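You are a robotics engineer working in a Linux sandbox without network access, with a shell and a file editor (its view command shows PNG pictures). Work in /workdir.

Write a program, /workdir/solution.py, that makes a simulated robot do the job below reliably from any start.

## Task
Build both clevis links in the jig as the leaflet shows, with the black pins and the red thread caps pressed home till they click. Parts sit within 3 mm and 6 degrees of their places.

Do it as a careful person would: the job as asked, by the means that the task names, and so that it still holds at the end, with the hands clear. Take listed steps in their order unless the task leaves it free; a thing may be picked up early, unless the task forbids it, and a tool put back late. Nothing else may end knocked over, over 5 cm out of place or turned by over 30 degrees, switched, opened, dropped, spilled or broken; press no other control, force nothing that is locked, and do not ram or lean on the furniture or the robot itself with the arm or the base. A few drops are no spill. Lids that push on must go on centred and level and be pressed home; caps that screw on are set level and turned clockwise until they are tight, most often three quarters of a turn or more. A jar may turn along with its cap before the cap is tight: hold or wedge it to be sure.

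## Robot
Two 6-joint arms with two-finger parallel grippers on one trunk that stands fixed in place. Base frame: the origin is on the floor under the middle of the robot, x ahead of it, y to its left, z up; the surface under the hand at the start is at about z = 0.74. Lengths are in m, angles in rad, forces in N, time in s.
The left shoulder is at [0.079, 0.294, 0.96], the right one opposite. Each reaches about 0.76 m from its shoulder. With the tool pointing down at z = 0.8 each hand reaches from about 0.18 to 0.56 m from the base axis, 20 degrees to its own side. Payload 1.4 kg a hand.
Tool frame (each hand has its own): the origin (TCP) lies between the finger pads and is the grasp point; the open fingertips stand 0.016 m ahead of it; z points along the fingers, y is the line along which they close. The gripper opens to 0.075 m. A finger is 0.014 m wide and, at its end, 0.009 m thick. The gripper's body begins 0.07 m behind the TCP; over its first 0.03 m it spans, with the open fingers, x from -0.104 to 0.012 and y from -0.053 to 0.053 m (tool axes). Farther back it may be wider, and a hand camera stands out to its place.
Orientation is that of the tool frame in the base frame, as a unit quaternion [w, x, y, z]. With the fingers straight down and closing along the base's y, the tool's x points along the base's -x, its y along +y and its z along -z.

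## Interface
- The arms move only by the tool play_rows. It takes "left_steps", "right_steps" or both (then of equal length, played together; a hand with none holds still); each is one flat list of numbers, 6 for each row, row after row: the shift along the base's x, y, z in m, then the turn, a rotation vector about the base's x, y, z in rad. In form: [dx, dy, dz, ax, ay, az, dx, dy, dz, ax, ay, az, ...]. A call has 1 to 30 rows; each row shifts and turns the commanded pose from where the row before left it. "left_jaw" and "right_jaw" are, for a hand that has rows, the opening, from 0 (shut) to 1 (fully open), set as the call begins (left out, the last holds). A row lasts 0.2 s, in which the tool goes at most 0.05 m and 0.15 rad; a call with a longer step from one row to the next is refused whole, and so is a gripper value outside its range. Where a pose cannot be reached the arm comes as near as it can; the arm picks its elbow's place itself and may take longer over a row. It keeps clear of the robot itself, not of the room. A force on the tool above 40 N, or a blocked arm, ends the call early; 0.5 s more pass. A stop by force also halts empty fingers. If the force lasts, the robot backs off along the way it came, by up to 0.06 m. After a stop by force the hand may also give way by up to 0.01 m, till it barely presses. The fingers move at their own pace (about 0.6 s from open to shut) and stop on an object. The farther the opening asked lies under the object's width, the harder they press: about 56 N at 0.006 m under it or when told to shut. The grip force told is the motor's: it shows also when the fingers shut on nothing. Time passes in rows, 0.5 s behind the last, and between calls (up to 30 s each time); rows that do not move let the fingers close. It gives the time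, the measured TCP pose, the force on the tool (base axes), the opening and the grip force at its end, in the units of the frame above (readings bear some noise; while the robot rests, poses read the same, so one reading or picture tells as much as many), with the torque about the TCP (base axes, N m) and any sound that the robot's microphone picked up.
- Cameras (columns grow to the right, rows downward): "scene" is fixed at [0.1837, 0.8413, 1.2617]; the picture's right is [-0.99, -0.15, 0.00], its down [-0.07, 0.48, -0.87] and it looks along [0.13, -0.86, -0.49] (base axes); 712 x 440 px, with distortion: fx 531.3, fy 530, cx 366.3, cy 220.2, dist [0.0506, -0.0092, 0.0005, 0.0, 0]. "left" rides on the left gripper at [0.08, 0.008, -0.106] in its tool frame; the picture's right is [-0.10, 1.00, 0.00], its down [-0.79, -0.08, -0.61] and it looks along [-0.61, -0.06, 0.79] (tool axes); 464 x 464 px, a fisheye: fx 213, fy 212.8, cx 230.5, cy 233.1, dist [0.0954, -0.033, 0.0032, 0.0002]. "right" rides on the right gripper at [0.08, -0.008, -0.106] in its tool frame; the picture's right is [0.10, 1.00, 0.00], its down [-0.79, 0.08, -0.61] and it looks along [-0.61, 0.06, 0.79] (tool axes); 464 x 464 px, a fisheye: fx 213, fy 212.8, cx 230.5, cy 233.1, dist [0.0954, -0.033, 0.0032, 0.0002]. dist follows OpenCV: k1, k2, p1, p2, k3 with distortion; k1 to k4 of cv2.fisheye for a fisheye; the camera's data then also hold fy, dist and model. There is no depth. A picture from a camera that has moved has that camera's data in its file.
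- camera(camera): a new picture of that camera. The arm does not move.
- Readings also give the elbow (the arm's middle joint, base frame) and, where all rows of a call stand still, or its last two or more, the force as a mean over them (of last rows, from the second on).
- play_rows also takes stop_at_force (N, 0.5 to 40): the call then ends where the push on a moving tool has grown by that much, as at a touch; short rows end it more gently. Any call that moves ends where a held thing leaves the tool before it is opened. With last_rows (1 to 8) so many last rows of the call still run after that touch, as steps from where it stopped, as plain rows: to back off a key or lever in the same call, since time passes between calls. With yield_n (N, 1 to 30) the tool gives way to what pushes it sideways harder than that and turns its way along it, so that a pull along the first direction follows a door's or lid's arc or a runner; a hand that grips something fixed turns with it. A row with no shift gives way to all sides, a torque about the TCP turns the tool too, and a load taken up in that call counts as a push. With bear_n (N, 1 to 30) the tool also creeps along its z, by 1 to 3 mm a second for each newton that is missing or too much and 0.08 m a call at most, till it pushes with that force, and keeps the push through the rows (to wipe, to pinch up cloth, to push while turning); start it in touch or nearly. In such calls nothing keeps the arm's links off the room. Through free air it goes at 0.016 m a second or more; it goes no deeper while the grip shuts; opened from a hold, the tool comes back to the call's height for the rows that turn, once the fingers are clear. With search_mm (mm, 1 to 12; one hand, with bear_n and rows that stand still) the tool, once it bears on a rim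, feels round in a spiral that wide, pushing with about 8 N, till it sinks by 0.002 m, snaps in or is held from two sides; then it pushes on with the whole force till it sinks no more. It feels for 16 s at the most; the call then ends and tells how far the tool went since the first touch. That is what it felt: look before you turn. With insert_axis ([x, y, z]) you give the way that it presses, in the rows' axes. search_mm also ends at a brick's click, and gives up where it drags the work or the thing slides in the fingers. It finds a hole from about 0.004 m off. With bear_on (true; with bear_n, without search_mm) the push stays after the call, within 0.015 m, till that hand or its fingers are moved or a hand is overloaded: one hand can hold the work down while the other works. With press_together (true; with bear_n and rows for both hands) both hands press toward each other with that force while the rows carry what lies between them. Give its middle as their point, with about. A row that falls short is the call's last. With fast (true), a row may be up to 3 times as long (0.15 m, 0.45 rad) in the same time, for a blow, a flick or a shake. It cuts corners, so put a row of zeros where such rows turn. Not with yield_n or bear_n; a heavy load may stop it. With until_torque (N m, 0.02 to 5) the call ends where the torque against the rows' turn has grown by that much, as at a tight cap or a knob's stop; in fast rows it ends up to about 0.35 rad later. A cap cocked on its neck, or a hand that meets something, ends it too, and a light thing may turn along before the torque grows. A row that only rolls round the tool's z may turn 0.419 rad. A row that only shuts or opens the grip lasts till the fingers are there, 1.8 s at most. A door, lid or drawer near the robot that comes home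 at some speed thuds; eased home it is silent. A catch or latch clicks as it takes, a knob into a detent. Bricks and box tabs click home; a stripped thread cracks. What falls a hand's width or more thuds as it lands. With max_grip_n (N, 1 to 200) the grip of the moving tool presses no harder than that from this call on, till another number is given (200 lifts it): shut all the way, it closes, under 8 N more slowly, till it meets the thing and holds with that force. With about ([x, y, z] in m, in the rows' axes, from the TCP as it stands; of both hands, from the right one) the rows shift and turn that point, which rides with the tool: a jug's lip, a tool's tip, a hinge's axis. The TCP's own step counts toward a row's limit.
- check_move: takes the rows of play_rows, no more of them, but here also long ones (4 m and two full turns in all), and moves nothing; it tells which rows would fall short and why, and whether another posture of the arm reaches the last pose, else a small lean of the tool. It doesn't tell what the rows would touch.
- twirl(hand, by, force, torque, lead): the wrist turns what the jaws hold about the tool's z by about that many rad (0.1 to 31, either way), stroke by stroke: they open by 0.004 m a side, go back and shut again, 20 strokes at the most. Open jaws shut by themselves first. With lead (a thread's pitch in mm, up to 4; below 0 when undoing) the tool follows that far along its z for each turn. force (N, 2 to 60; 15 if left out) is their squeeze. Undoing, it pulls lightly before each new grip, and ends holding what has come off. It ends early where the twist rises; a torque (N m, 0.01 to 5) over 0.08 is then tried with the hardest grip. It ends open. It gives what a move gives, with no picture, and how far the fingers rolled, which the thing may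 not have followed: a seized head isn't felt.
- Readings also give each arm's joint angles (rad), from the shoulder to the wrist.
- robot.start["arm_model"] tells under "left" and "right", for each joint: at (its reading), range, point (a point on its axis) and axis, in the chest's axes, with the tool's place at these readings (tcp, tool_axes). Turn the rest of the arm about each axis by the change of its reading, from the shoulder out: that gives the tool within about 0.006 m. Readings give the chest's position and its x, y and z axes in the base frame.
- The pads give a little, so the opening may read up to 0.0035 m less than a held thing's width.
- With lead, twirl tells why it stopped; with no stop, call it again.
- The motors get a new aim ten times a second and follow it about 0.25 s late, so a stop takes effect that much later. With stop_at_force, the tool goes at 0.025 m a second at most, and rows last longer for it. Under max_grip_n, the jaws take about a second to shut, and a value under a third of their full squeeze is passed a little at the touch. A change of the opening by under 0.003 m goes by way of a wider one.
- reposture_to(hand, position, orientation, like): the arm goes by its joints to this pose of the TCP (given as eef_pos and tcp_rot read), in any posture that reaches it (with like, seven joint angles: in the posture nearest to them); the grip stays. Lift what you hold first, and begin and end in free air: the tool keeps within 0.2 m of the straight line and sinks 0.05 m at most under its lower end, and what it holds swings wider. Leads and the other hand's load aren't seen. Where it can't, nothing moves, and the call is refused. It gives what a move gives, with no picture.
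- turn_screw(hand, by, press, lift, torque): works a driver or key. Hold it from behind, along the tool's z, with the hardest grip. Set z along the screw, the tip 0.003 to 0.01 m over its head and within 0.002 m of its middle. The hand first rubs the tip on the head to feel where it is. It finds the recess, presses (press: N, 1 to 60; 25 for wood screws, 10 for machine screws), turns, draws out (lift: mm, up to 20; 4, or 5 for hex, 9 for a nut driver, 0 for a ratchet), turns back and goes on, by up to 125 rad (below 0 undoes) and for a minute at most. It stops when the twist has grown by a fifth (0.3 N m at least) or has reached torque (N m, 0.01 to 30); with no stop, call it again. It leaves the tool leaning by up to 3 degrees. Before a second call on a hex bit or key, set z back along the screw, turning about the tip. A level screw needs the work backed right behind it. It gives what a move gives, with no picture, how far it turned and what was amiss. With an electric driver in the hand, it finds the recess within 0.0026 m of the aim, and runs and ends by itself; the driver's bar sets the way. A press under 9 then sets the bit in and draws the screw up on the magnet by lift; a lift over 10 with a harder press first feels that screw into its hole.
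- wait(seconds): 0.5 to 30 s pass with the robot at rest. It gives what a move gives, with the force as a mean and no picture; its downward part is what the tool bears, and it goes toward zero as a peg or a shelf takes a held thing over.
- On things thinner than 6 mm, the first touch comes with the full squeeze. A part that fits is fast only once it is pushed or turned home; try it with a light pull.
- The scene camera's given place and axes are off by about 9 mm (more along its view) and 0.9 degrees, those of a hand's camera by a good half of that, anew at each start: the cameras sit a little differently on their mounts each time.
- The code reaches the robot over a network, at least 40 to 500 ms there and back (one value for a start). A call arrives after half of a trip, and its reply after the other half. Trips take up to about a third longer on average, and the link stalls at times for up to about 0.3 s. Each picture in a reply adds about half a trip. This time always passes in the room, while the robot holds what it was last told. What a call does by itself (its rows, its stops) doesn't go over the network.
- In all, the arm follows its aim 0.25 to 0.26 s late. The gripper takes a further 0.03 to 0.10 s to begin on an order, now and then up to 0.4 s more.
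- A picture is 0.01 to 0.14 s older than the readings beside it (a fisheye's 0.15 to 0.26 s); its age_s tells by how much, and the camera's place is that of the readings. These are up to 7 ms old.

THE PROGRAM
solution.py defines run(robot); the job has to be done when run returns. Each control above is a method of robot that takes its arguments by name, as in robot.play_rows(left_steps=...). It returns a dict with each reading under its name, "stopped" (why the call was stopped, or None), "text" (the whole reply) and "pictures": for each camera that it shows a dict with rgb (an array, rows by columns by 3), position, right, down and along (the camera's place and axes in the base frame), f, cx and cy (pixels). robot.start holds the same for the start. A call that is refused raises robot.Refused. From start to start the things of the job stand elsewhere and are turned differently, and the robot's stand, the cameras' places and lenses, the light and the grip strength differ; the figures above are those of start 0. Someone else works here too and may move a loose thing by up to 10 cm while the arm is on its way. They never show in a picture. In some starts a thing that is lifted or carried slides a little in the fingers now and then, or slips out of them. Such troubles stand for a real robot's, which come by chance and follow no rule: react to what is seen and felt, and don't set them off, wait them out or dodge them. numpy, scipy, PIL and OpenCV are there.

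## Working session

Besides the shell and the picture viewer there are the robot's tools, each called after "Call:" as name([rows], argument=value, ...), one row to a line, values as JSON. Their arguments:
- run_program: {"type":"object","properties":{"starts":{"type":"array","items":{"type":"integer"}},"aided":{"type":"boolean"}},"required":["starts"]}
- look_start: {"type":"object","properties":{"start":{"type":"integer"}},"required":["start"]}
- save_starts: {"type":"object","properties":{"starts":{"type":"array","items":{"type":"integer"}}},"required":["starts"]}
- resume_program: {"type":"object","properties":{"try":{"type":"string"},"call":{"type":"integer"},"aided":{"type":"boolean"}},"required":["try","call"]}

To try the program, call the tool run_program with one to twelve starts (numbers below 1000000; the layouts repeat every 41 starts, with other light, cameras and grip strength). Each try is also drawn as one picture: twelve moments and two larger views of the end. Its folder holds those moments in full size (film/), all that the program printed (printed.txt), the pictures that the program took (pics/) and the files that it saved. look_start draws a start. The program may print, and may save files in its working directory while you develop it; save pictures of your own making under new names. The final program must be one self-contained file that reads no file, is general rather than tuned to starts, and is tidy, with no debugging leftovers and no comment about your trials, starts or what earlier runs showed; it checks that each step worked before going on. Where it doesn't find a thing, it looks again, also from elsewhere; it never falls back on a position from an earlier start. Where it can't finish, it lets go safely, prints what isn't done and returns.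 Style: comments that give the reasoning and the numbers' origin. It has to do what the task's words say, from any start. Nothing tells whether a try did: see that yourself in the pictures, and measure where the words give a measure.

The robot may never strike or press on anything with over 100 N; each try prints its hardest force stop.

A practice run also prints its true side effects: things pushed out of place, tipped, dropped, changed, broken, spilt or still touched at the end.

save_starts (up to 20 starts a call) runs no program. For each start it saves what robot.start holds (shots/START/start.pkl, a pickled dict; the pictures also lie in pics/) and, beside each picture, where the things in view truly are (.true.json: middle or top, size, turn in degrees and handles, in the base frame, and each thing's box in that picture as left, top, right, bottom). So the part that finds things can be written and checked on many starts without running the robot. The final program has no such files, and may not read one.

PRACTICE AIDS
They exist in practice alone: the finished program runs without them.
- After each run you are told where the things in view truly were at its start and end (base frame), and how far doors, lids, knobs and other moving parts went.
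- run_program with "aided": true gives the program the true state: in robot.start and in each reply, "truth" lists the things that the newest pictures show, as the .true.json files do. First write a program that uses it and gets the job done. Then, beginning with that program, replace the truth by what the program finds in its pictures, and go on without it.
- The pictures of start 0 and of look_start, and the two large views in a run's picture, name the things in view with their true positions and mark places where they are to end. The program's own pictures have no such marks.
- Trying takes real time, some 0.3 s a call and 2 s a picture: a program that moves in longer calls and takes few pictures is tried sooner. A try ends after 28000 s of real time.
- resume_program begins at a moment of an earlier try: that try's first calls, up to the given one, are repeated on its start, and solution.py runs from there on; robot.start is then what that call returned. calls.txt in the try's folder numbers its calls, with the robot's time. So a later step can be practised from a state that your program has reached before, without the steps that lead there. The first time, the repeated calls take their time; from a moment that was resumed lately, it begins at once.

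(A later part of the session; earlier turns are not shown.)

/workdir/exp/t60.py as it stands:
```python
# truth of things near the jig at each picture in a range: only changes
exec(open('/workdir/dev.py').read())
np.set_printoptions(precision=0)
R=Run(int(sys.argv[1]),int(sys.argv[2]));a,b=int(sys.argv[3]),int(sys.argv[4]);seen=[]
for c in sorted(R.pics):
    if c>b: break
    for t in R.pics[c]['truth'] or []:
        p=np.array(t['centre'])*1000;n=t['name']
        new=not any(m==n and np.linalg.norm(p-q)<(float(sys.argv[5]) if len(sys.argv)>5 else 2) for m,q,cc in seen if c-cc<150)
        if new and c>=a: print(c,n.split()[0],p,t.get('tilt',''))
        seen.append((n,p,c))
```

```bash
cd /workdir && cat src/70_skills.py src/75_fit.py
```

```text
# ---------------------------------------------------------------- picking a part up and putting it down

class Load:
    """A part in a hand; H is its pose in the tool frame."""

    def __init__(self, part, H, tool):
        self.shape, self.H, self.prior, self.match = part.shape, H, H, 0.0
        # The pads centre it and square it. How high it lay is known least well.
        level = tool[:3, :3].T @ np.c_[unit(np.cross(tool[:3, 1], UP)), tool[:3, 1], UP]
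        self.cov = (spread((0.8, 0.3, 0.8), 0, H[:3, :3].T @ level)
                    + self.scatter(0, (1, 1.2, 1.5 if part.kind in NESTS else 1)))
        along = act(inv(H), PAD)[0]
        if part.kind in NESTS and abs(along) > 0.04:        # held by an eye, a bar may swing about it
            self.cov += spread(0, (0, 0, 7), about=(along, 0, 0))

    def scatter(self, shift, turn):
        """A covariance from deviations along the tool's axes."""
        G = inv(self.H)
        return spread(shift, turn, G[:3, :3], act(G, PAD))

    def refit(self, view, screens=()):
        """Measure how the part lies in the fingers; False if it should show but does not. Its distance from
        the camera hardly shows, so the fit starts from how it was gripped, unless it has clearly slid since."""
        if SLAB.hides(view.T[:3, 3], act(view.tool, [PAD]), 8 * MM)[0]:
            return True
        found = fit(view, self.shape, view.tool @ self.prior, self.cov, screens, 500)
        say("held", fmt(step_between(self.H, inv(view.tool) @ found.T)), "m%.2f s%.2f l%d" % (found.match, found.support, found.length))  #dbg
        if found.match < max(self.match - 0.15, 0.6):
            slid = fit(view, self.shape, view.tool @ self.H, self.scatter((3, 0.5, 3), (3, 7, 3)), screens, 3000)
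            say("SLID?", fmt(step_between(self.H, inv(view.tool) @ slid.T)), "m%.2f>%.2f s%.2f>%.2f" % (found.match, slid.match, found.support, slid.support))  #dbg
            if slid.match + slid.support > found.match + found.support + 0.25:
                found, self.prior = slid, inv(view.tool) @ slid.T
        if found.match > 0.45:
            self.H, self.match = inv(view.tool) @ found.T, found.match
        keep(view, self.shape, view.tool @ self.H, "held", screens)  #dbg
        return found.match > 0.45 or not found.length

    def shift(self, by):
        """Take the part to lie farther by this vector (tool axes) than the pictures had it."""
        self.H, self.prior = pose(by) @ self.H, pose(by) @ self.prior

    def points(self):
        return act(self.H, np.vstack(self.shape.corners)[::3])


class Carrier:
    """One arm moving one part."""

    def __init__(self, station, move):
        self.station, self.world, self.move = station, station.world, move
        self.part, self.kind = move.part, move.part.kind
        self.arm = station.use(move.hand)
        self.load = self.picked_at = self.turn = None

    def opening(self, T):
        return self.move.width + spare(self.kind, T)

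    def first_look(self, hover, opening):
        """A picture of the part along another line than from the pose hover, if it can be with the wrist as there."""
        station, middle, room = self.station, self.part.middle(), self.world.room(self.part)
        T, sights, dislike = station.lookouts(middle, np.vstack([hover[None, :3, :3], LOOKING]), opening, room)
        parallax = np.arccos(np.clip(sights @ unit(middle - act(hover, EYE)), -1, 1)) / DEG
        turn = np.linalg.norm(T[:, :3, :3] - hover[:3, :3], axis=(1, 2))
        best = station.best_of(T, dislike + np.maximum(40 - parallax, 0) / 10 + turn, opening, room, [self.arm.hand])
        say("lookout", best and ypr(T[best[1]]), best and "parallax %.0f steep %.0f" % (parallax[best[1]], np.arccos(-sights[best[1], 2]) / DEG))  #dbg
        self.arm.travel(T[best[1]] if best else self.arm.aloft(raised(hover, 0.05), 0), self.world.room(), opening)
        return self.arm.look()

    def approach(self):
        """Go up to the part; returns its pose as the hand sees it, or None if the plan no longer holds."""
        arm, world, move, part = self.arm, self.world, self.move, self.part
        opening, planned, fallen = self.opening(part.T), part.T, len(world.fallen_on([part]))
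        first = self.first_look(part.T @ move.G @ HOVER, opening)
        world.notice([first], around(part.middle(), 0.09 if self.kind in NESTS else 0.06))
        keep(first, part.shape, part.T, "hover")  #dbg
        say("first", fmt(step_between(planned, part.T)), part.seen_in is first)  #dbg
        if part not in world.loose or part.seen_in is not first or part.T[:3, 2] @ planned[:3, 2] < 0:
            return None
        if len(world.fallen_on([part])) > fallen:
            return None
        T, room = part.T @ move.G, world.room(part)
        if not np.isfinite(pose_costs(world.calibration, room, arm.hand, raised(T, 3 * MM)[None], opening)[0]):
            return None
        arm.travel(raised(T @ HOVER, 0.02), world.room())
        arm.line(T @ HOVER, step=0.01)
        # Away from the jig the hand's height over the table is known to only some 1.6 mm, so the part's distance is
        # also taken from where the two lines of sight cross. The move between the pictures is good to 1.2 mm.
        seen, cov = part.T, on_table(self.kind, part.T, 3, 2, lift=1.6)
        around_it = [(shape, at, 0) for shape, at in world.things(part)[1:]]
        for view in (first, arm.look()):
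            found = fit(view, part.shape, seen, cov, around_it, 800)
            keep(view, part.shape, found.T, "hover")  #dbg
            say("hover", fmt(step_between(part.T, found.T)), "m%.2f s%.2f l%d" % (found.match, found.support, found.length))  #dbg
            should_show = found.length > 40 and not SLAB.hides(view.T[:3, 3], part.middle()[None], 0.02)[0]
            if found.match > 0.5:
                seen, cov = found.T, found.cov + spread(1.2, 0.3)
            elif should_show and view is not first:
                return None         # it has been moved meanwhile
        return seen

    def pick(self, seen):
        arm, move, part = self.arm, self.move, self.part
        T, room = seen @ move.G, self.world.room(part)
        clearance = room.gap(room.tight, fingers(part.T @ move.G, self.opening(seen)))
        arm.line(T @ pose((0, 0, -0.028)), raised(T @ pose((0, 0, -0.015)), 5 * MM), step=0.011)
        # The pads give about a millimetre. A cap that reads wider has been caught together with the rack's ribs.
        widest = move.width + (0 if self.kind == "cap" else 2 * MM)
        for higher in (0, 2.5 * MM):
            if higher:
                arm.grip(self.opening(seen))
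            if not arm.settle(raised(T, higher), (1.5, 1.5, 1), clearance):
                raise Trouble(f"the fingers do not get down to the {self.kind}")
            # Shutting, the pads move the part only along their own y and square it to themselves.
            missed = untwist(inv(arm.pose()) @ T) * (1, 0, 1, 0, 1, 0)
            arm.grip(0)
            say("width", arm.width / MM, move.width / MM, fmt(missed))  #dbg
            if arm.width < widest:
                break
        if not (5 * MM if move.rough else move.width - 4 * MM) < arm.width < widest:
            raise Trouble(f"the fingers did not get the {self.kind}")
        self.load, self.picked_at = Load(part, twist(missed) @ inv(move.G), T), arm.pose()
        self.world.loose.remove(part)
        self.station.handled.add(self.kind)
        free = pose(part.way_out) @ arm.pose()
        arm.line(free, lifted(free), step=0.005 if part.way_out.any() else 0.012)
        if not move.rough and not self.load.refit(arm.look()):
            raise Trouble(f"the {self.kind} does not lie in the fingers as it should")

    def holding(self):
        return self.load is not None and self.arm.width > 5 * MM

    def tool_for(self, T, shift=(0, 0, 0)):
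        """The tool's pose that puts the part at T, shifted by so many mm in that frame."""
        return T @ pose(np.multiply(shift, MM)) @ self.turn @ inv(self.load.H)

    def cost_of(self, place, room):
        """The cost of bringing the part there as it is held now, and the best turn of it."""
        grips = Grips([(inv(self.load.H), self.move.width, 0)], GRIPS[self.kind].turns[:1 if self.move.rough else None])
        cost, turn = grip_costs(self.world, room, self.arm.hand, self.kind, place.way, grips, False)
        return cost[0], turn[0] if np.isfinite(cost[0]) else self.move.turn

    def carry(self, place):
        """Take the part to the start of its way in."""
        room = self.world.room()
        self.turn = self.cost_of(place, room)[1]
        self.arm.travel(self.tool_for(place.way[0]), room, load=self.load.points())

    def let_go(self):
        self.part.T, self.load = self.arm.pose() @ self.load.H, None
        self.arm.grip(self.opening(self.part.T))
        self.arm.rise(0.02)

    def set_down(self, tool, T):
        """Lower the part until it rests at T, and leave it there; tool is the tool's pose for that."""
        self.arm.line(raised(tool, 4 * MM), step=0.008, learn=0.5)
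        self.arm.line(raised(tool, -3.5 * MM), step=0.003, learn=0)
        self.arm.relax()
        self.let_go()
        self.part.T, self.part.way_out = T, np.zeros(3)
        self.world.loose.append(self.part)

    def put_down(self, place):
        self.carry(place)
        if not self.move.rough:
            self.load.refit(self.arm.look())
        self.set_down(self.tool_for(place.way[-1]), place.way[-1] @ self.turn)

    def put_back(self):
        """Lay the part where it came from; but on a free spot if it came out of the jig, or from so far
        that the least push would take it out of reach."""
        room = self.world.room()
        elsewhere = self.part.way_out.any() or self.part.T[0, 3] > 0.58 and not self.move.rough
        places = stopovers(self.world, room, self.kind) if elsewhere else []
        costs = [self.cost_of(place, room)[0] + place.cost for place in places]
        if places and (np.isfinite(min(costs)) or self.part.way_out.any()):
            self.put_down(places[np.argmin(costs)])
        else:
            self.arm.travel(lifted(self.picked_at), room, load=self.load.points())
            self.set_down(self.picked_at, self.part.T)

    def withdraw(self):
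        """Open the empty fingers and draw them up."""
        arm, self.load = self.arm, None
        arm.grip(max(arm.width + 0.004, self.opening(self.part.T)))
        arm.rise(0.025)


# ---------------------------------------------------------------- fitting a part to its seat
# A fork goes in along its -x, all other parts along their -z. Sizes are in mm.

# How far a part is from its seat when its leading end meets the peg, the rails, the hole or the stud.
MOUTH = {"blue": 9.3, "green": 9.3, "bush": 9.4, "fork": 46.0, "pin": 29.7, "cap": 20.0}
# Where its other end lies, on which the shut fingers can push, and the forces (N) to try in turn.
# About 5 N make a pin or a cap click; 10 N sideways would bend the wrist too far.
PUSHING = {"blue": (4.5, (6,)), "green": (4.5, (6,)), "bush": (5.5, (6,)), "fork": (57.5, (2,)),
           "pin": (21.2, (6, 12, 20)), "cap": (10.9, (5, 8))}
CLICKING = ("pin", "cap")
# Where a round part can be stood on something firm and flat beside its mouth, from its seat, and how high
# over the plate that is: the bar where the saddle carries it, the fork's back, and the plate itself.
FOOTHOLDS = {"bush": ((-22, 0, 9.4), SADDLE + 9), "pin": ((16, 0, 29.7), 2 * FORK_HEIGHT), "cap": ((3.7, 0, 27), 0)}
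# Aims for getting in, along the line of sight and across it; the arm's own aim scatters by some 0.7 mm.
AIMS = ((0, 0), (0, 0), (-1, 0), (1, 0), (0, 0), (0, 0.9), (0, -0.9), (-2, 0), (2, 0), (0, 0))
ENTERED = {"pin": 10, "cap": 5}     # so far past the mouth it is surely in; a pin has to have reached the bush
FINGER_END = 6.0        # the thickness of a finger where it pushes sideways


class Blocked(Trouble):
    """A part that is held as it should be finds no way into its seat."""


def bases_of(seat):
    """The seats of the parts that this one goes into or onto, the one that it meets first coming last."""
    kind, nest, end = seat
    bar, fork = (nest, nest, 0), ("fork", nest, end)
    return {"bush": [bar], "pin": [bar, fork], "cap": [fork]}.get(kind, [])


class Fitter(Carrier):
    """One arm bringing one part to its seat; target is that seat's pose as the last picture had it."""

    def __init__(self, station, move):
        super().__init__(station, move)
        self.seat, self.out = move.goal.seat, np.eye(3)[0 if self.kind == "fork" else 2]
        self.jig = self.target = None
        self.left_at = MOUTH[self.kind]         # how far from its seat it may be once it is let go
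        self.felt = 0.0                         # how far from it the last push ended
        self.astray = False                     # whether it should have shown on its way in, but did not
        self.knocked = None                     # the seat of a part under it that is no longer there

    # ---- looking

    def sight(self, view, learn=False):
        """Measure the part and its seat in the same picture, so that the arm's errors cancel."""
        world = self.world
        if self.load and not self.holding():
            raise Trouble(f"the {self.kind} has slipped out")

        def screens(jig, without=None):
            own = view.tool @ self.load.H if self.load else self.part.T
            return ([(part.shape, jig @ part.T, 1.5 * MM) for seat, part in world.seated.items() if seat != without]
                    + [(self.part.shape, own, 1.5 * MM)] * (without != self.seat))

        found = sight_jig(world.calibration, view, screens(world.calibration.jig()), learn)
        say("jig m%.2f l%d" % (found.match, found.length), fmt(step_between(world.calibration.jig(), found.T)), np.sqrt(np.diag(found.cov)[:3]) / MM)  #dbg
        self.jig = world.calibration.jig() if view.jig is None else view.jig
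        keep(view, JIG, self.jig, "jig", screens(self.jig))  #dbg
        if self.load:
            self.load.refit(view, screens(self.jig, self.seat))
        self.target = self.jig @ seat_pose(*self.seat)
        for base in bases_of(self.seat):
            # On its pegs a bar can turn by 3 degrees. A fork slides between its rails until it is pinned.
            part, slides = world.seated[base], self.kind == "pin" and self.load is not None
            play = spread((0.3, 0.3, 0.2), (0.2, 0.2, 1.6)) if base[0] in NESTS else spread(
                (2 if slides else 0.4, 0.9, 0.2), (0.2, 0.2, 2))
            found = fit(view, part.shape, self.jig @ seat_pose(*base), play, screens(self.jig, base), 1000)
            say("base m%.2f l%d" % (found.match, found.length), fmt(untwist(inv(self.jig @ seat_pose(*base)) @ found.T)), base[0])  #dbg
            keep(view, part.shape, found.T, "base", screens(self.jig, base))  #dbg
            if found.match > 0.5 and found.length > 80:
                part.T = inv(self.jig) @ found.T
            elif found.match < 0.3 and found.length > 120 and view.jig is not None:
                self.knocked = self.knocked or base
            self.target = self.seat_on(base)

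    def seat_on(self, base):
        """The seat's pose as it lies on that seated part."""
        return self.jig @ self.world.seated[base].T @ inv(seat_pose(*base)) @ seat_pose(*self.seat)

    def offset(self):
        """Where the held part is, in mm from its seat."""
        return (inv(self.target) @ self.arm.pose() @ self.load.H)[:3, 3] / MM

    def out_by(self, T):
        return (inv(self.target) @ T)[:3, 3] @ self.out / MM

    def inspect(self, view):
        """How far out of its seat the part that was let go lies; None if it does not lie on its way in."""
        self.sight(view)
        free = spread((3, 1, 0.4), (1, 0.5, 1.5)) if self.kind == "fork" else spread((0.5, 0.5, 2.5), 1.5)
        others = [(part.shape, raised(self.jig @ part.T, -2 * MM), 0) for part in self.world.seated.values()]
        fits = [fit(view, self.part.shape, self.target @ pose(self.out * far * MM), free, others, 600)
                for far in np.arange(0, self.left_at + 3, 8)]
        # Seen from straight above, a part's height hardly shows; then what the fingers felt decides.
        found = max(fits, key=lambda found: found.match + found.support - 0.025 * abs(self.out_by(found.T) - self.felt))
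        say("SEATED m%.2f s%.2f l%d" % (found.match, found.support, found.length), fmt(untwist(inv(self.target) @ found.T)), np.array([f.match + f.support for f in fits]))  #dbg
        keep(view, self.part.shape, found.T, "seated", others)  #dbg
        shows = found.match + found.support > 1.22      # the bar's eye alone gives a fork's outline up to 1.2
        self.astray = not shows and found.length > 60
        if shows:
            self.part.T = found.T
            return self.out_by(found.T)

    def clicked(self):
        """The catch snaps as it takes, and pops if it is pulled out again."""
        return self.kind in CLICKING and self.station.sounds[-1:] in (["snap"], ["click"])

    # ---- with the part in the fingers

    def line_up(self, shift, tolerance):
        """Bring the part to its seat, shifted so, till a picture shows it there within the tolerances."""
        for _ in range(4):
            self.arm.line(self.tool_for(self.target, shift), step=0.006, learn=0.5, shake=True)
            self.sight(self.arm.look())
            say("line_up", self.offset() - shift, fmt(step_between(self.tool_for(self.target, shift), self.arm.pose()))[3:])  #dbg
            if np.linalg.norm((self.offset() - shift) / tolerance) < 1:
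                break

    def advance(self, shift):
        """Move slowly where the part may touch: the soft arm pushes with under 1 N for each mm held back."""
        self.arm.line(self.tool_for(self.target, shift), step=0.0025, learn=0)
        say("advance", np.array(shift), self.offset(), self.station.sounds)  #dbg
        return self.offset()

    def press(self, tool, point, forces):
        """Press toward the seat with growing force, until a click."""
        for force in forces:
            if not self.clicked():
                self.arm.press(tool, -self.target[:3, :3] @ self.out * force, point)
                say("press", force, fmt(step_between(tool, self.arm.pose())), self.station.sounds)  #dbg
        self.arm.relax()

    def go_in(self, aim):
        """From just before the mouth, feel whether the part goes in at aim; returns how far it got."""
        mouth = MOUTH[self.kind]
        at = self.advance(aim - (6 if self.kind == "pin" else 8) * UP)
        if self.kind == "pin" and at[2] < mouth - 2.5:
            # Once it is in the fork's upper ear, the pin draws the fork into line with the bush.
            self.target = self.seat_on(bases_of(self.seat)[0])
            self.advance(aim - 6 * UP)
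        if self.kind in CLICKING and at[2] < mouth - 2.5:
            at = self.advance(aim - 16 * UP)
        return at

    def line_of_sight(self):
        """From the camera to the held part, in the tool's axes."""
        return unit(self.load.H[:3, 3] - self.world.calibration.mount(self.arm.hand)[:3, 3])

    def grip_higher(self, by):
        """Grip the part afresh where it stands."""
        arm = self.arm
        arm.relax()
        stands = arm.pose() @ self.load.H
        arm.grip(self.opening(stands))
        arm.settle(raised(arm.pose(), by), (1.5, 1.5, 1))
        arm.grip(0)
        self.load = Load(self.part, inv(arm.pose()) @ stands, arm.pose())
        self.load.shift((0, -self.load.H[1, 3], 0))
        say("REGRIP", self.load.H[:3, 3] / MM, arm.width / MM)  #dbg

    def gauge(self, regrip=True):
        """A picture tells the held part's place well but for its distance from the camera. Stood on
        something, it has a known height, and that gives the distance, unless a fingertip touches first."""
        shift, level = FOOTHOLDS[self.kind]
        rest = self.tool_for(self.target, shift)
        self.arm.line(raised(rest, 4 * MM), step=0.006, learn=0)
        self.arm.line(raised(rest, -4.5 * MM), step=0.003, learn=0)
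        self.sight(self.arm.look())
        tool, ray = inv(self.jig) @ self.arm.pose(), self.line_of_sight()
        gap = act(tool @ self.load.H, np.vstack(self.part.shape.corners))[:, 2].min() - level * MM
        tips, dip = fingers(tool, self.arm.width)[:, 2].min() - level * MM, -tool[2, :3] @ ray
        if tips > MM and abs(gap) < 8 * MM:
            # The gap is measured to 0.45 mm, the distance was known to 2 mm: (0.45 / 2) ** 2 = 0.05.
            self.load.shift(ray * gap * dip / (dip ** 2 + 0.05))
        say("GAUGE gap %.1f tips %.1f dip %.2f" % (gap / MM, tips / MM, dip), fmt(step_between(rest, self.arm.pose()))[:3])  #dbg
        if self.kind == "bush" and regrip and tips < 4.3 * MM:
            # The fingertips would meet the bar before it is clear that the bush has gone in.
            self.grip_higher(6 * MM - tips)
            self.gauge(regrip=False)
            return
        self.arm.line(raised(self.arm.pose(), 4.5 * MM), step=0.004, learn=0)

    def enter(self):
        """Get the part's leading end onto the pegs or the stud, or into the hole; the chamfers catch it
        from about a millimetre off."""
        mouth = MOUTH[self.kind]
        for count, (along, across) in enumerate(AIMS):
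            if count in (0, 4) and self.kind in FOOTHOLDS:
                self.gauge()
            ray = unit(self.target[:3, :3].T @ self.arm.pose()[:3, :3] @ self.line_of_sight() * (1, 1, 0))
            aim = along * ray + across * np.cross(ray, UP) + mouth * UP
            self.line_up(aim + 3.5 * UP, (0.8, 0.8, 2.5))
            at = self.go_in(aim)
            # A bar or a bush that has gone down well off its axis has only tipped what is under it.
            if at[2] < mouth - ENTERED.get(self.kind, 3) and (self.kind in CLICKING or np.hypot(*at[:2]) < 3.4):
                return
            say("BLOCKED", at, ray)  #dbg
            self.advance(at * (1, 1, 0) + (mouth + 4) * UP)
        raise Blocked(f"the {self.kind} does not go in")

    def drop_in(self):
        """A bar or a bush: the fingertips meet the work first, and it falls the last bit."""
        self.enter()
        self.press(self.tool_for(self.target), self.load.H[:3, 3], (2,))

    def snap_in(self):
        self.enter()
        for _ in range(3):
            if self.offset()[2] > 5 and not self.clicked():
                self.advance((0, 0, max(2, self.offset()[2] - 12)))
        # If it does not click now it is cocked in the fingers, and more force would not help.
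        self.press(self.tool_for(self.target), self.load.H[:3, 3], (5, 7))

    def lay_in(self):
        """A fork is set on the plate with just its round nose between the rails, which then guide it. Held, it
        would jam on the bar as the wrist bends, so it is let go before that and pushed the rest of the way."""
        self.line_up((43, 0, 3.5), (2, 1.3, 2))
        if (np.abs(self.advance((43, 0, 0))[1:]) > (2.6, 3.8)).any():
            raise Blocked("the fork does not get down between its rails")
        if self.move.width < 0.05:      # else a finger is in front of its nose
            self.advance((28, 0, 0))
        self.left_at = self.felt = self.offset()[0]
        self.advance((self.left_at, 0, -2))
        self.arm.relax()

    def fit_in(self):
        self.carry(self.move.place)
        self.sight(self.arm.look(), learn=True)
        if self.knocked:
            raise Trouble(f"the {self.knocked[0]} is no longer in its seat")
        self.station.sounds.clear()
        {"fork": self.lay_in, "pin": self.snap_in, "cap": self.snap_in}.get(self.kind, self.drop_in)()
        self.let_go()

    def is_in(self):
        """Whether the held part is so far in that drawing it out might take the others along."""
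        offset = self.offset()
        return offset @ self.out < MOUTH[self.kind] - 5 and np.linalg.norm(np.cross(offset, self.out)) < 5

    def back_out(self):
        """Draw the held part back from the mouth."""
        far = MOUTH[self.kind] + 6 - self.offset() @ self.out
        self.arm.line(pose(self.target[:3, :3] @ self.out * max(far, 0) * MM) @ self.arm.pose(), step=0.005, learn=0)

    # ---- with the part let go

    def pushing_grips(self):
        """Poses of the tool in the seat's frame, its shut fingers on the seated part's end, with their point
        of touch and lean. Parts that lie level are pushed with the outside of a finger, the others with the tips."""
        end, outward = self.out * PUSHING[self.kind][0] * MM, self.target[:3, :3] @ self.out
        level = abs(outward[2]) < 0.5
        yaws = heading(outward) + np.array([90, -90]) * DEG if level else np.arange(-120, 121, 15) * DEG
        for yaw, tilt in product(yaws, (-30, -25, -18, -10, 0, 10, 20)):
            R = tool_axes(yaw, tilt * DEG)
            x, z = near_tip(tilt, 7 * level)
            touch = np.array([x, -np.sign(R[:, 1] @ outward) * FINGER_END * level, z]) * MM
            yield inv(self.target) @ pose(act(self.target, end) - R @ touch, R), touch, abs(tilt)

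    def push(self):
        """Push the part home with shut fingers; a fork only if it is seen to lie straight before its seat."""
        G, touch, lean = (np.array(column) for column in zip(*self.pushing_grips()))
        opening = {"bush": 0.011, "fork": 0, "cap": 0}.get(self.kind, 0.005)
        back, near = (pose(self.out * far * MM) for far in (self.left_at + 6, 6))
        ways = np.stack([self.target @ back @ G, self.target @ near @ G], 1)
        # Where loose parts leave no room at all, they have to be brushed aside.
        best = (self.station.best_of(ways, lean / 20, opening, self.world.room())
                or self.station.best_of(ways, lean / 20, opening, Room(self.world.fixed(), self.world.walls)))
        if not best:
            raise Trouble(f"no hand gets behind the {self.kind}")
        self.arm, G, touch = self.station.use(best[0]), G[best[1]], touch[best[1]]
        say("PUSH", best[0], ypr(self.target @ G), self.left_at)  #dbg
        room = Room(self.world.things() + [(self.part.shape, self.part.T)], self.world.walls)
        self.arm.travel(raised(self.target @ back @ G, 0.018 * (opening == 0)), room, opening)
        if self.kind != "fork":
            self.sight(self.arm.look())
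        elif self.inspect(self.arm.look()) is None:
            return
        self.arm.line(self.target @ back @ G, step=0.006, learn=0.5, shake=True)
        self.arm.settle(self.target @ back @ G, (2, 2, 1.5))
        self.arm.line(self.target @ G, step=0.004, learn=0)
        self.press(self.target @ G, touch, PUSHING[self.kind][1])
        self.felt = self.out_by(self.arm.pose() @ inv(G))
        say("felt", self.felt)  #dbg
        clear = self.target @ pose(self.out * 0.008) @ inv(self.target) @ self.arm.pose()
        self.arm.line(clear, raised(clear, 0.02), step=0.008, learn=0)

    def is_home(self):
        """Pins and caps are home when they have clicked; the others when a picture shows them there."""
        if self.kind in CLICKING:
            return self.clicked()
        far = self.inspect(self.arm.look())
        return far is not None and far < 1.8

    def review(self):
        """How far out of its seat the part lies, seen afresh from wherever it shows; None if it is not there."""
        for yaw in (0, 1, -1):
            view = self.station.view_of((self.world.calibration.jig() @ seat_pose(*self.seat))[:3, 3], yaw)
            if view:
                self.arm, far = self.station.arms[view.hand], self.inspect(view)
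                if far is not None:
                    return far

    def finish(self):
        """See the part home. If that fails, it counts as loose again."""
        world, part = self.world, self.part
        home = self.kind != "fork" and self.is_home()
        for _ in range(2):
            # A push on a bush that lies askew would tip the bar out of its nest.
            if not home and (self.kind == "fork" or not self.astray):
                self.push()
                home = self.is_home()
        far = None if home else self.review()
        # A bush's height shows only to some 3 mm, but it is either down or up on the bar's rim.
        limit = MOUTH["bush"] / 2 if self.kind == "bush" else 2.2
        if home or far is not None and self.kind not in CLICKING and far < limit:
            say("HOME", self.seat)  #dbg
            part.T = seat_pose(*self.seat)
            world.seated[self.seat] = part
        elif far is None:
            self.station.find_again(part, self.target[:3, 3], self.picked_at[:3, 3])
        else:
            say("STUCK", self.seat, far)  #dbg
            part.way_out = self.target[:3, :3] @ self.out * max(MOUTH[self.kind] + 2 - far, 1) * MM
            part.failures += 1
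            world.loose.append(part)
```

```bash
cd /workdir && W=170 ./lg 27 166 20 60; python3 exp/t60.py 27 166 0 140 | head -40
```

```text
  30   40 spot blue [526. 48. 745.] c0.94 m0.68 s0.75 False
  30   40 spot green [514. 202. 745.] c0.89 m0.73 s0.72 False
  30   40 spot bush [ 292. -276. 748.] c0.94 m0.93 s0.77 False
  30   40 spot bush [ 550. -292. 748.] c0.91 m0.87 s0.74 False
  30   40 spot bush [ 408. -236. 748.] c0.88 m0.79 s0.67 False
  30   40 spot bush [ 378. -146. 748.] c0.88 m0.91 s0.79 False
  30   40 spot fork [362. 348. 754.] c0.68 m0.84 s0.67 False
  30   40 spot fork [462. 276. 754.] c0.64 m0.75 s0.58 False
  30   40 spot fork [282. 366. 754.] c0.63 m0.79 s0.60 False
  30   40 spot fork [568. 328. 754.] c0.57 m0.59 s0.51 False
  30   40 spot pin [514. 0. 775.] c0.73 m0.92 s0.66 False
  30   40 spot pin [ 346. -274. 775.] c0.64 m1.00 s0.83 False
  30   40 spot pin [418. -10. 775.] c0.59 m0.91 s0.73 False
  30   40 spot pin [440. 302. 775.] c0.37 m0.64 s0.42 False
  30   40 spot pin [176. 30. 775.] c0.37 m0.12 s0.12 False
  30   40 spot pin [210. -30. 775.] c0.36 m0.39 s0.30 False
  30   40 spot pin [210. 2. 775.] c0.35 m0.32 s0.33 False
  30   40 spot pin [204. -38. 750.] c0.32 m0.40 s0.30 False
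  30   40 spot pin [204. 6. 750.] c0.31 m0.30 s0.32 False
  30   40 spot pin [530. -20. 750.] c0.31 m0.30 s0.23 False
  30   40 spot cap [ 488. -196. 752.] c0.94 m1.00 s0.80 False
  30   40 spot cap [ 488. -156. 752.] c0.94 m1.00 s0.80 False
  30   40 spot cap [ 488. -116. 752.] c0.92 m1.00 s0.79 False
  30   40 spot cap [488. -76. 752.] c0.90 m0.97 s0.78 False
  30   40 orient [ 0.49 -0.2 0.76] 9.00 0.40 True
  30   40 orient [ 0.49 -0.16 0.76] 9.00 0.40 True
  30   40 orient [ 0.49 -0.12 0.76] 8.99 0.39 True
  30   40 orient [ 0.49 -0.08 0.76] 8.99 0.38 True
  30   40 found ['blue', 'green', 'bush', 'bush', 'bush', 'bush', 'fork', 'fork', 'fork', 'fork', 'pin', 'pin', 'pin', 'cap', 'cap', 'cap', 'cap', 'pin']
  30   40 MOVE ('pin', 'blue', 1) right cost 4.1 w17 [0.39 0.04 0.76] 120/1/-1  via [ 0.41 -0.09 0.76]
  30   40 lookout 120/1/-1 parallax 42 steep 27
  32   74 first [0. 0. 0. 0. 0. 0.] False
  32   74 REPLAN
  34   79 spot bush [451.73 67.53 748. ] c0.38 m0.23 s0.12 False
  34   79 spot pin [449.73 67.53 750. ] c0.37 m0.58 s0.34 False
  34   79 orient [ 0.48 -0.07 0.76] 9.00 0.71 True
  34   79 search pin [0.39 0.04 0.78] right ['blue', 'green', 'bush', 'bush', 'bush', 'bush', 'fork', 'fork', 'fork', 'fork', 'pin', 'pin', 'pin', 'cap', 'cap', 'cap', 'c
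  36   84 orient [ 0.48 -0.08 0.76] 8.99 0.64 True
  36   84 search pin [0.39 0.04 0.78] right ['blue', 'green', 'bush', 'bush', 'bush', 'bush', 'fork', 'fork', 'fork', 'fork', 'pin', 'pin', 'pin', 'cap', 'cap', 'cap', 'c
  38   89 spot bush [441.73 15.53 748. ] c0.38 m0.20 s0.22 False
  38   89 spot pin [441.73 15.53 750. ] c0.37 m0.42 s0.26 False
  38   89 search pin [0.39 0.04 0.78] right ['blue', 'green', 'bush', 'bush', 'bush', 'bush', 'fork', 'fork', 'fork', 'fork', 'pin', 'pin', 'pin', 'cap', 'cap', 'cap', 'c
  38   89 MOVE ('blue', 'blue', 0) left cost 1.1 w18 [0.53 0.05 0.74] 7/-1/22  direct
  39   95 lookout 7/-1/22 parallax 36 steep 31
  41   98 first [-4.38 -1.07 -0.04 -2.06 2.02 -0.18] True
  54  119 line_up [-3.57 -4.2 7.35] [-2.45 0.29 0.04]
  56  122 line_up [-9.6 -8.83 5.85] [-2.01 -3.32 -0.55]
  58  126 line_up [-8.49 -8.87 5.72] [-2.06 -1.45 -0.05]
  60  129 line_up [-8.14 -8.96 4.37] [-3.04 -1.03 -0.15]
3 blue [528.  45. 745.] 0
3 bronze [ 292. -278.  745.] 0
3 steel [283. 370. 752.] 90
3 bronze [ 379. -148.  745.] 0
3 steel [364. 351. 752.] 90
3 green [515. 199. 745.] 0
3 bronze [ 548. -296.  745.] 0
3 steel [462. 282. 752.] 90
3 bronze [ 408. -238.  745.] 0
3 steel [570. 330. 752.] 90
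3 black [421. -12. 761.] 0
3 red [487. -80. 754.] 89
3 black [ 346. -276.  761.] 0
3 red [ 487. -120.  754.] 89
3 black [386.  39. 761.] 0
3 red [ 487. -160.  754.] 89
7 black [517.  -3. 761.] 0
50 blue [525.  48. 757.] 1
52 blue [387.  98. 785.] 2
54 blue [389.  96. 783.] 3
56 blue [394.  91. 781.] 4
56 black [389.  36. 761.] 25
64 blue [394.  93. 775.] 8
66 blue [394.  93. 778.] 6
70 blue [392.  98. 775.] 10
74 blue [393.  97. 784.] 4
128 blue [379. 105. 788.] 2
128 black [383.  42. 761.] 6
130 blue [365. 119. 791.] 5
130 black [379.  46. 761.] 40
```

```bash
cd /workdir && cat exp/t62.py exp/t82.py | head -120; cat dev.py | head -90
```

```text
# state of the world at a snapshot of a run
exec(open('/workdir/dev.py').read())
exec('def ypr'+open('/workdir/exp/rec.py').read().split('def ypr')[1].split('REC=')[0])
def world_at(n,st,call):
    R=Run(n,st);W=World.__new__(World);s=[s for s in R.L['snap'] if s['call']<=call][-1]
    W.calibration=Calibration();W.calibration.__dict__.update(R.L['calibration']);W.table=R.L['world']['table'];W.walls=find_walls(W.table);W.hints={k:[] for k in SHAPES};W.misses=[]
    W.calibration.x=s['x'];W.loose=[Part(k,T) for k,T,f in s['loose']];W.seated={k:Part(k[0],T) for k,T in s['seated'].items()};W.rack=R.L['world']['rack'];return W
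def margins(W,room,hand,T,opening):
    q,slack=W.calibration.joints(hand,T);opening=opening+np.zeros(len(T));tips,body=fingers(T,opening),act(T,BODY)
    return np.c_[slack*100,(2.75-q[:,2])*100,gap_to_robot(hand,T,q,opening)/MM,room.gap(room.tight,tips)/MM,room.gap(room.wide,body)/MM]
def near_miss(W,room,kind,way,picking,n=6):
    g=GRIPS[kind];held=(g.turns@g.G[:,None]).reshape(-1,4,4);width=np.repeat(g.width,len(g.turns));T=way[-1]@held
    lean=np.arccos(np.clip(-T[:,2,2],-1,1))/DEG;ok=lean<70;held,width,T,lean=held[ok],width[ok],T[ok],lean[ok];wide=width+spare(kind,way[-1])
    for hand in HANDS:
        poses=[(T,wide),(T,width+.003),((lifted(T),width+.003) if picking else (raised(T,.02),wide))]+([(T@HOVER,wide)] if picking else [(X@held,width) for X in way[:-1]])
        M=np.array([margins(W,room,hand,P,o) for P,o in poses]);m=M.min(0);sc=((m-(3,3,3,.3,2))*(1,1,1,4,1)).min(1)
        print(hand,'slack elbow robot tight wide')
        last=None;k=0
        for j in np.argsort(-sc):
            s=ypr(T[j])
            if s!=last: print('  ',s,'w%.0f'%(width[j]/MM),'lean %.0f'%lean[j],m[j].round(1),M[:,j].argmin(0),(inv(held[j])[:3,3]/MM).round(1));k+=1
            last=s
            if k>=n: break
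def reading(R,call,hand):
    t=[t for c,_,k,t in R.L['texts'] if c<=call][-1];g=lambda key:np.array(eval([l for l in t.split('\n') if l.startswith(hand+key)][0].split(': ')[1]))
    return inverse(hand,pose(g('_eef_pos'),q2R(g('_tcp_rot'))))[0],float(g('_gripper_width')),g('_force')
def nearest(n,st,call,hand):
    R=Run(n,st);W=world_at(n,st,call);q,w,F=reading(R,call,hand);T=W.calibration.tool(hand,q);print(n,st,call,ypr(T),T[:3,3]/MM,w,F)
    tb=grid(T[0,3]+np.arange(-.15,.15,.002),T[1,3]+np.arange(-.15,.15,.002),TABLE).reshape(-1,3)
    for name,P in [('table',tb)]+[([k for k,s in dict(SHAPES,jig=JIG,rack=RACK).items() if s is sh][0],act(X,skin(sh))) for sh,X in W.things() if np.linalg.norm(X[:3,3]-T[:3,3])<.25]:
        P=act(inv(T),P)/MM;y=np.abs(P[:,1])-w/MM/2;thick=np.interp(-P[:,2],(-16,15,44),(4,9,22))
        ok=(y>-1)&(y<thick+1)&(P[:,2]<5)&(P[:,0]<6)&(P[:,2]>-70)
        if ok.any():
            Q=P[ok];d=(-5-(16-Q[:,2])*1.38-Q[:,0])/1.7;j=d.argmin()
            if d[j]<8: print('    finger',name,'gap to hull',d[j].round(1),Q[j],y[ok][j].round(1))
        d=np.linalg.norm(P-np.clip(P,(-104,-53,-100),(12,53,-68)),axis=1);j=d.argmin()
        if d[j]<15: print('    body',name,d[j].round(1),P[j])
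        d=np.linalg.norm(P[:,None]-fingers(np.eye(4),w)/MM,axis=2).min(1);j=d.argmin()
        if d[j]<4: print('    tip',name,d[j].round(1),P[j])
exec(open('/workdir/exp/t62.py').read())
R=Run(26,125);first=R.L['snap'][0]['call'];V=[R.view(c) for c in sorted(R.pics) if c<=first]
C=Calibration();ok=calibrate(C,V);W=World(C,V);W.notice(V);W.check_holes(V)
print([(p.T[:3,3],p.way_out) for p in W.parts('pin')])
class S: world=W;active='left'
J=Job.__new__(Job);J.station=S
m=J.plan('blue',seats_of('blue'));print(m.part.kind,m.part.T[:3,3],m.hand,m.cost,ypr(m.part.T@m.G),m.place.way[-1])
for c in sorted(R.pics)[:22]:
    v=R.view(c);p=m.part;p.seen_in=None
    if np.linalg.norm(v.T[:3,3]-p.middle())<.25 and clear_views([v],[plain_sight(v)],p.middle(),1):
        W.notice([v],around(p.middle(),.06));print(c,p in W.loose,p.seen_in is v,p.T[:3,3]*1000)
import json,pickle,glob,sys,os,time
for _f in sorted(glob.glob('/workdir/src/[1-8]*.py')): exec(compile(open(_f).read(),_f,'exec'))
np.set_printoptions(precision=2,suppress=True,linewidth=170)
def load(i): return pickle.load(open(f'/workdir/shots/{i}/start.pkl','rb'))
def truth(i):
    out=[]
    for c in ('scene','left','right'):
        for t in json.load(open(f'/workdir/shots/{i}/pics/000_{c}.true.json'))['things']:
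            if not any(t['name']==o['name'] and t['centre']==o['centre'] for o in out): out.append(t)
    return out
def sheet(ims,cols,out='/workdir/v/a.png',scale=1,labels=None):
    ims=[np.clip(i,0,255).astype(np.uint8) for i in ims]
    ims=[np.dstack([i]*3) if i.ndim==2 else i for i in ims]
    ims=[cv2.resize(i,None,fx=scale,fy=scale,interpolation=cv2.INTER_CUBIC if scale>1 else cv2.INTER_AREA) if scale!=1 else i.copy() for i in ims]
    H=max(i.shape[0] for i in ims);W=max(i.shape[1] for i in ims)
    ims=[cv2.copyMakeBorder(i,0,H-i.shape[0],0,W-i.shape[1],cv2.BORDER_CONSTANT) for i in ims]
    if labels is not None:
        for i,l in zip(ims,labels): cv2.putText(i,str(l),(3,14),0,.45,(0,0,0),3);cv2.putText(i,str(l),(3,14),0,.45,(255,255,0),1)
    while len(ims)%cols: ims.append(np.zeros_like(ims[0]))
    cv2.imwrite(out,np.vstack([np.hstack(ims[i:i+cols]) for i in range(0,len(ims),cols)])[:,:,::-1])
def rundir(n): return glob.glob(f'/workdir/runs/{n:03d}_*')[0]
def runlog(n): return pickle.load(open(rundir(n)+'/log.pkl','rb'))
def gam(im,g=.7): return (255*(np.clip(im,0,255)/255.)**g).astype(np.uint8)
def overlay(v,items,scale=3,crop=None,g=.7):
    if crop is None: crop=(0,0,464,464)
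    x,y,w,h=crop
    M=np.array([[scale,0,(.5-x)*scale-.5],[0,scale,(.5-y)*scale-.5]],float)
    im=cv2.warpAffine(gam(v.rgb,g),M,(int(w*scale),int(h*scale)),flags=cv2.INTER_CUBIC)
    for uv,col in items:
        for p in uv: cv2.circle(im,tuple(np.round((M@np.r_[p,1])*16).astype(int)),12,col,-1,cv2.LINE_AA,4)
    return im
def show(v,shape,T,size=300,screens=(),pad=1.4,col=(255,0,255),extra=()):
    uv=Outline(v,shape,T,screens).uv
    if len(uv)==0: uv=v.project(T[:3,3])[None]
    c=(uv.min(0)+uv.max(0))/2;w=max(np.ptp(uv,axis=0).max()*pad,30)
    return overlay(v,[(uv,col)]+list(extra),size/w,(c[0]-w/2,c[1]-w/2,w,w))
def q2R(q): return Rotation.from_quat([q[1],q[2],q[3],q[0]]).as_matrix()
def toolT(d,h): return pose(d[h+'_eef_pos'],q2R(d[h+'_tcp_rot']))
def fmt(x): return np.r_[x[:3]*1000,np.degrees(x[3:])]
def pics(n,start):
    L=pickle.load(open(glob.glob(f'/workdir/runs/{n:03d}_start{start}')[0]+'/log.pkl','rb'));V=[]
    for d in L['pics']:
        v=View(d['pic']);v.hand=h=d['hand'];v.tag=d['tag'];v.q=inverse(h,toolT(d['read'],h))[0];v.width=d['read'][h+'_gripper_width'];v.truth=d['truth'];V.append(v)
    return V,L['truth']
KN=dict(steel='fork',bronze='bush',black='pin',red='cap',blue='blue',green='green')
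def kindof(t): return KN.get(t['name'].split()[0])
def truepose(t):
    y=t['yaw']*DEG;n=t['name'].split()[0];c=np.array(t['centre'])
    if n=='steel': return pose(c,rot(2,y))@pose((-.0225,0,0))
    if n=='red': return pose(c,rot(2,y)@rot(0,np.pi/2))
    return pose(c,rot(2,y))
def data(name='data12'):
    D=pickle.load(open(f'/workdir/exp/{name}.pkl','rb'))
    for st,(V,tr,C) in D.items():
        W=[]
        for v in V:
            w=View.__new__(View);w.__dict__.update(v.__dict__);w.rgb=v.rgb.astype(np.float32);w.last_channel=(None,);place_view(C,w);W.append(w)
        yield st,W,tr,C
def mosaic(V,W,step=3):
    P=grid(MAP_CORNER[0]+np.arange(0,760,step)*MM,MAP_CORNER[1]+np.arange(0,1280,step)*MM,TABLE);M0=[plain_sight(v) for v in V]
    im=np.dstack([top_view(V,[v.rgb[...,c].copy() for v in V],M0,P) for c in range(3)]);R=W.room()
    im[cv2.Canny((W.walls[::step,::step]>0).astype(np.uint8)*255,50,100)>0]=(255,0,0);im[cv2.Canny((R.near[::step,::step]>.741).astype(np.uint8)*255,50,100)>0]=(255,0,255);return im[::-1,::-1]
def say(*a): pass
def keep(*a): pass
from PIL import Image
class Run:
    def __init__(s,n,st):
        s.dir=f'/workdir/runs/{n:03d}_start{st}';s.L=pickle.load(open(s.dir+'/log.pkl','rb'));s.pics={p['call']:p for p in s.L['pics']};s.kept=s.L['kept']
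        s.files=sorted((f for f in glob.glob(s.dir+'/pics/*.png') if not os.path.basename(f).startswith('000_')),key=lambda f:int(os.path.basename(f).split('_')[0]))
    def view(s,call,balance=True):
        d=s.pics[call];h=d['hand'];f=s.files[sorted(s.pics).index(call)]
        v=View(dict(d['pic'],rgb=np.array(Image.open(f).convert('RGB'))));v.hand=h;v.q=inverse(h,toolT(d['read'],h))[0];v.width=d['read'][h+'_gripper_width'];v.truth=d['truth'];v.call=call
        if balance and s.L['colour'][h] is not None: v.balance(s.L['colour'][h])
        k=[k for k in s.kept if k['call']==call]
        if k: v.T,v.tool=k[-1]['cam'],k[-1]['tool'];v.screens=[(gripper(v.width+2*MM),v.tool,MM),(SLAB,np.eye(4),3*MM)]
        else: C=Calibration();C.__dict__.update(s.L['calibration']);place_view(C,v)
        return v
    def shift(s): return int(os.path.basename(s.files[0]).split('_')[0])-min(s.pics)
    def pic(s,call,size=400,w=120,marks=True,c=None):
        v=s.view(call);col=dict(held=(255,0,255),jig=(0,255,255),base=(255,255,0),seated=(0,255,0),hover=(255,0,255))
        K=[k for k in s.kept if k['call']==call];main=[k for k in K if k['tag'] in('held','seated','hover') and len(k['uv'])]
        if c is None: c=v.project(main[-1]['T'][:3,3]) if main else v.project(act(v.tool,(0,0,.02)))
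        im=overlay(v,[(k['uv'],col.get(k['tag'],(255,128,0))) for k in K if marks],size/w,(c[0]-w/2,c[1]-w/2,w,w))
        cv2.putText(im,str(call),(3,14),0,.45,(0,0,0),3);cv2.putText(im,str(call),(3,14),0,.45,(255,255,0),1);return im
def scatter(x,y,xr,yr,cols=None,size=240,step=5):
    im=np.full((size,size,3),255,np.uint8);f=lambda a,b:(int((a+xr)/2/xr*(size-1)),int((yr-b)/2/yr*(size-1)))
    for g in np.arange(-100*step,100*step,step): c=(120,)*3 if g==0 else (220,)*3;cv2.line(im,f(g,-yr),f(g,yr),c);cv2.line(im,f(-xr,g),f(xr,g),c)
    for i,(a,b) in enumerate(zip(x,y)): cv2.circle(im,f(np.clip(a,-xr,xr),np.clip(b,-yr,yr)),2,(0,0,255) if cols is None else cols[i],-1)
    return cv2.copyMakeBorder(im,1,1,1,1,cv2.BORDER_CONSTANT)
```

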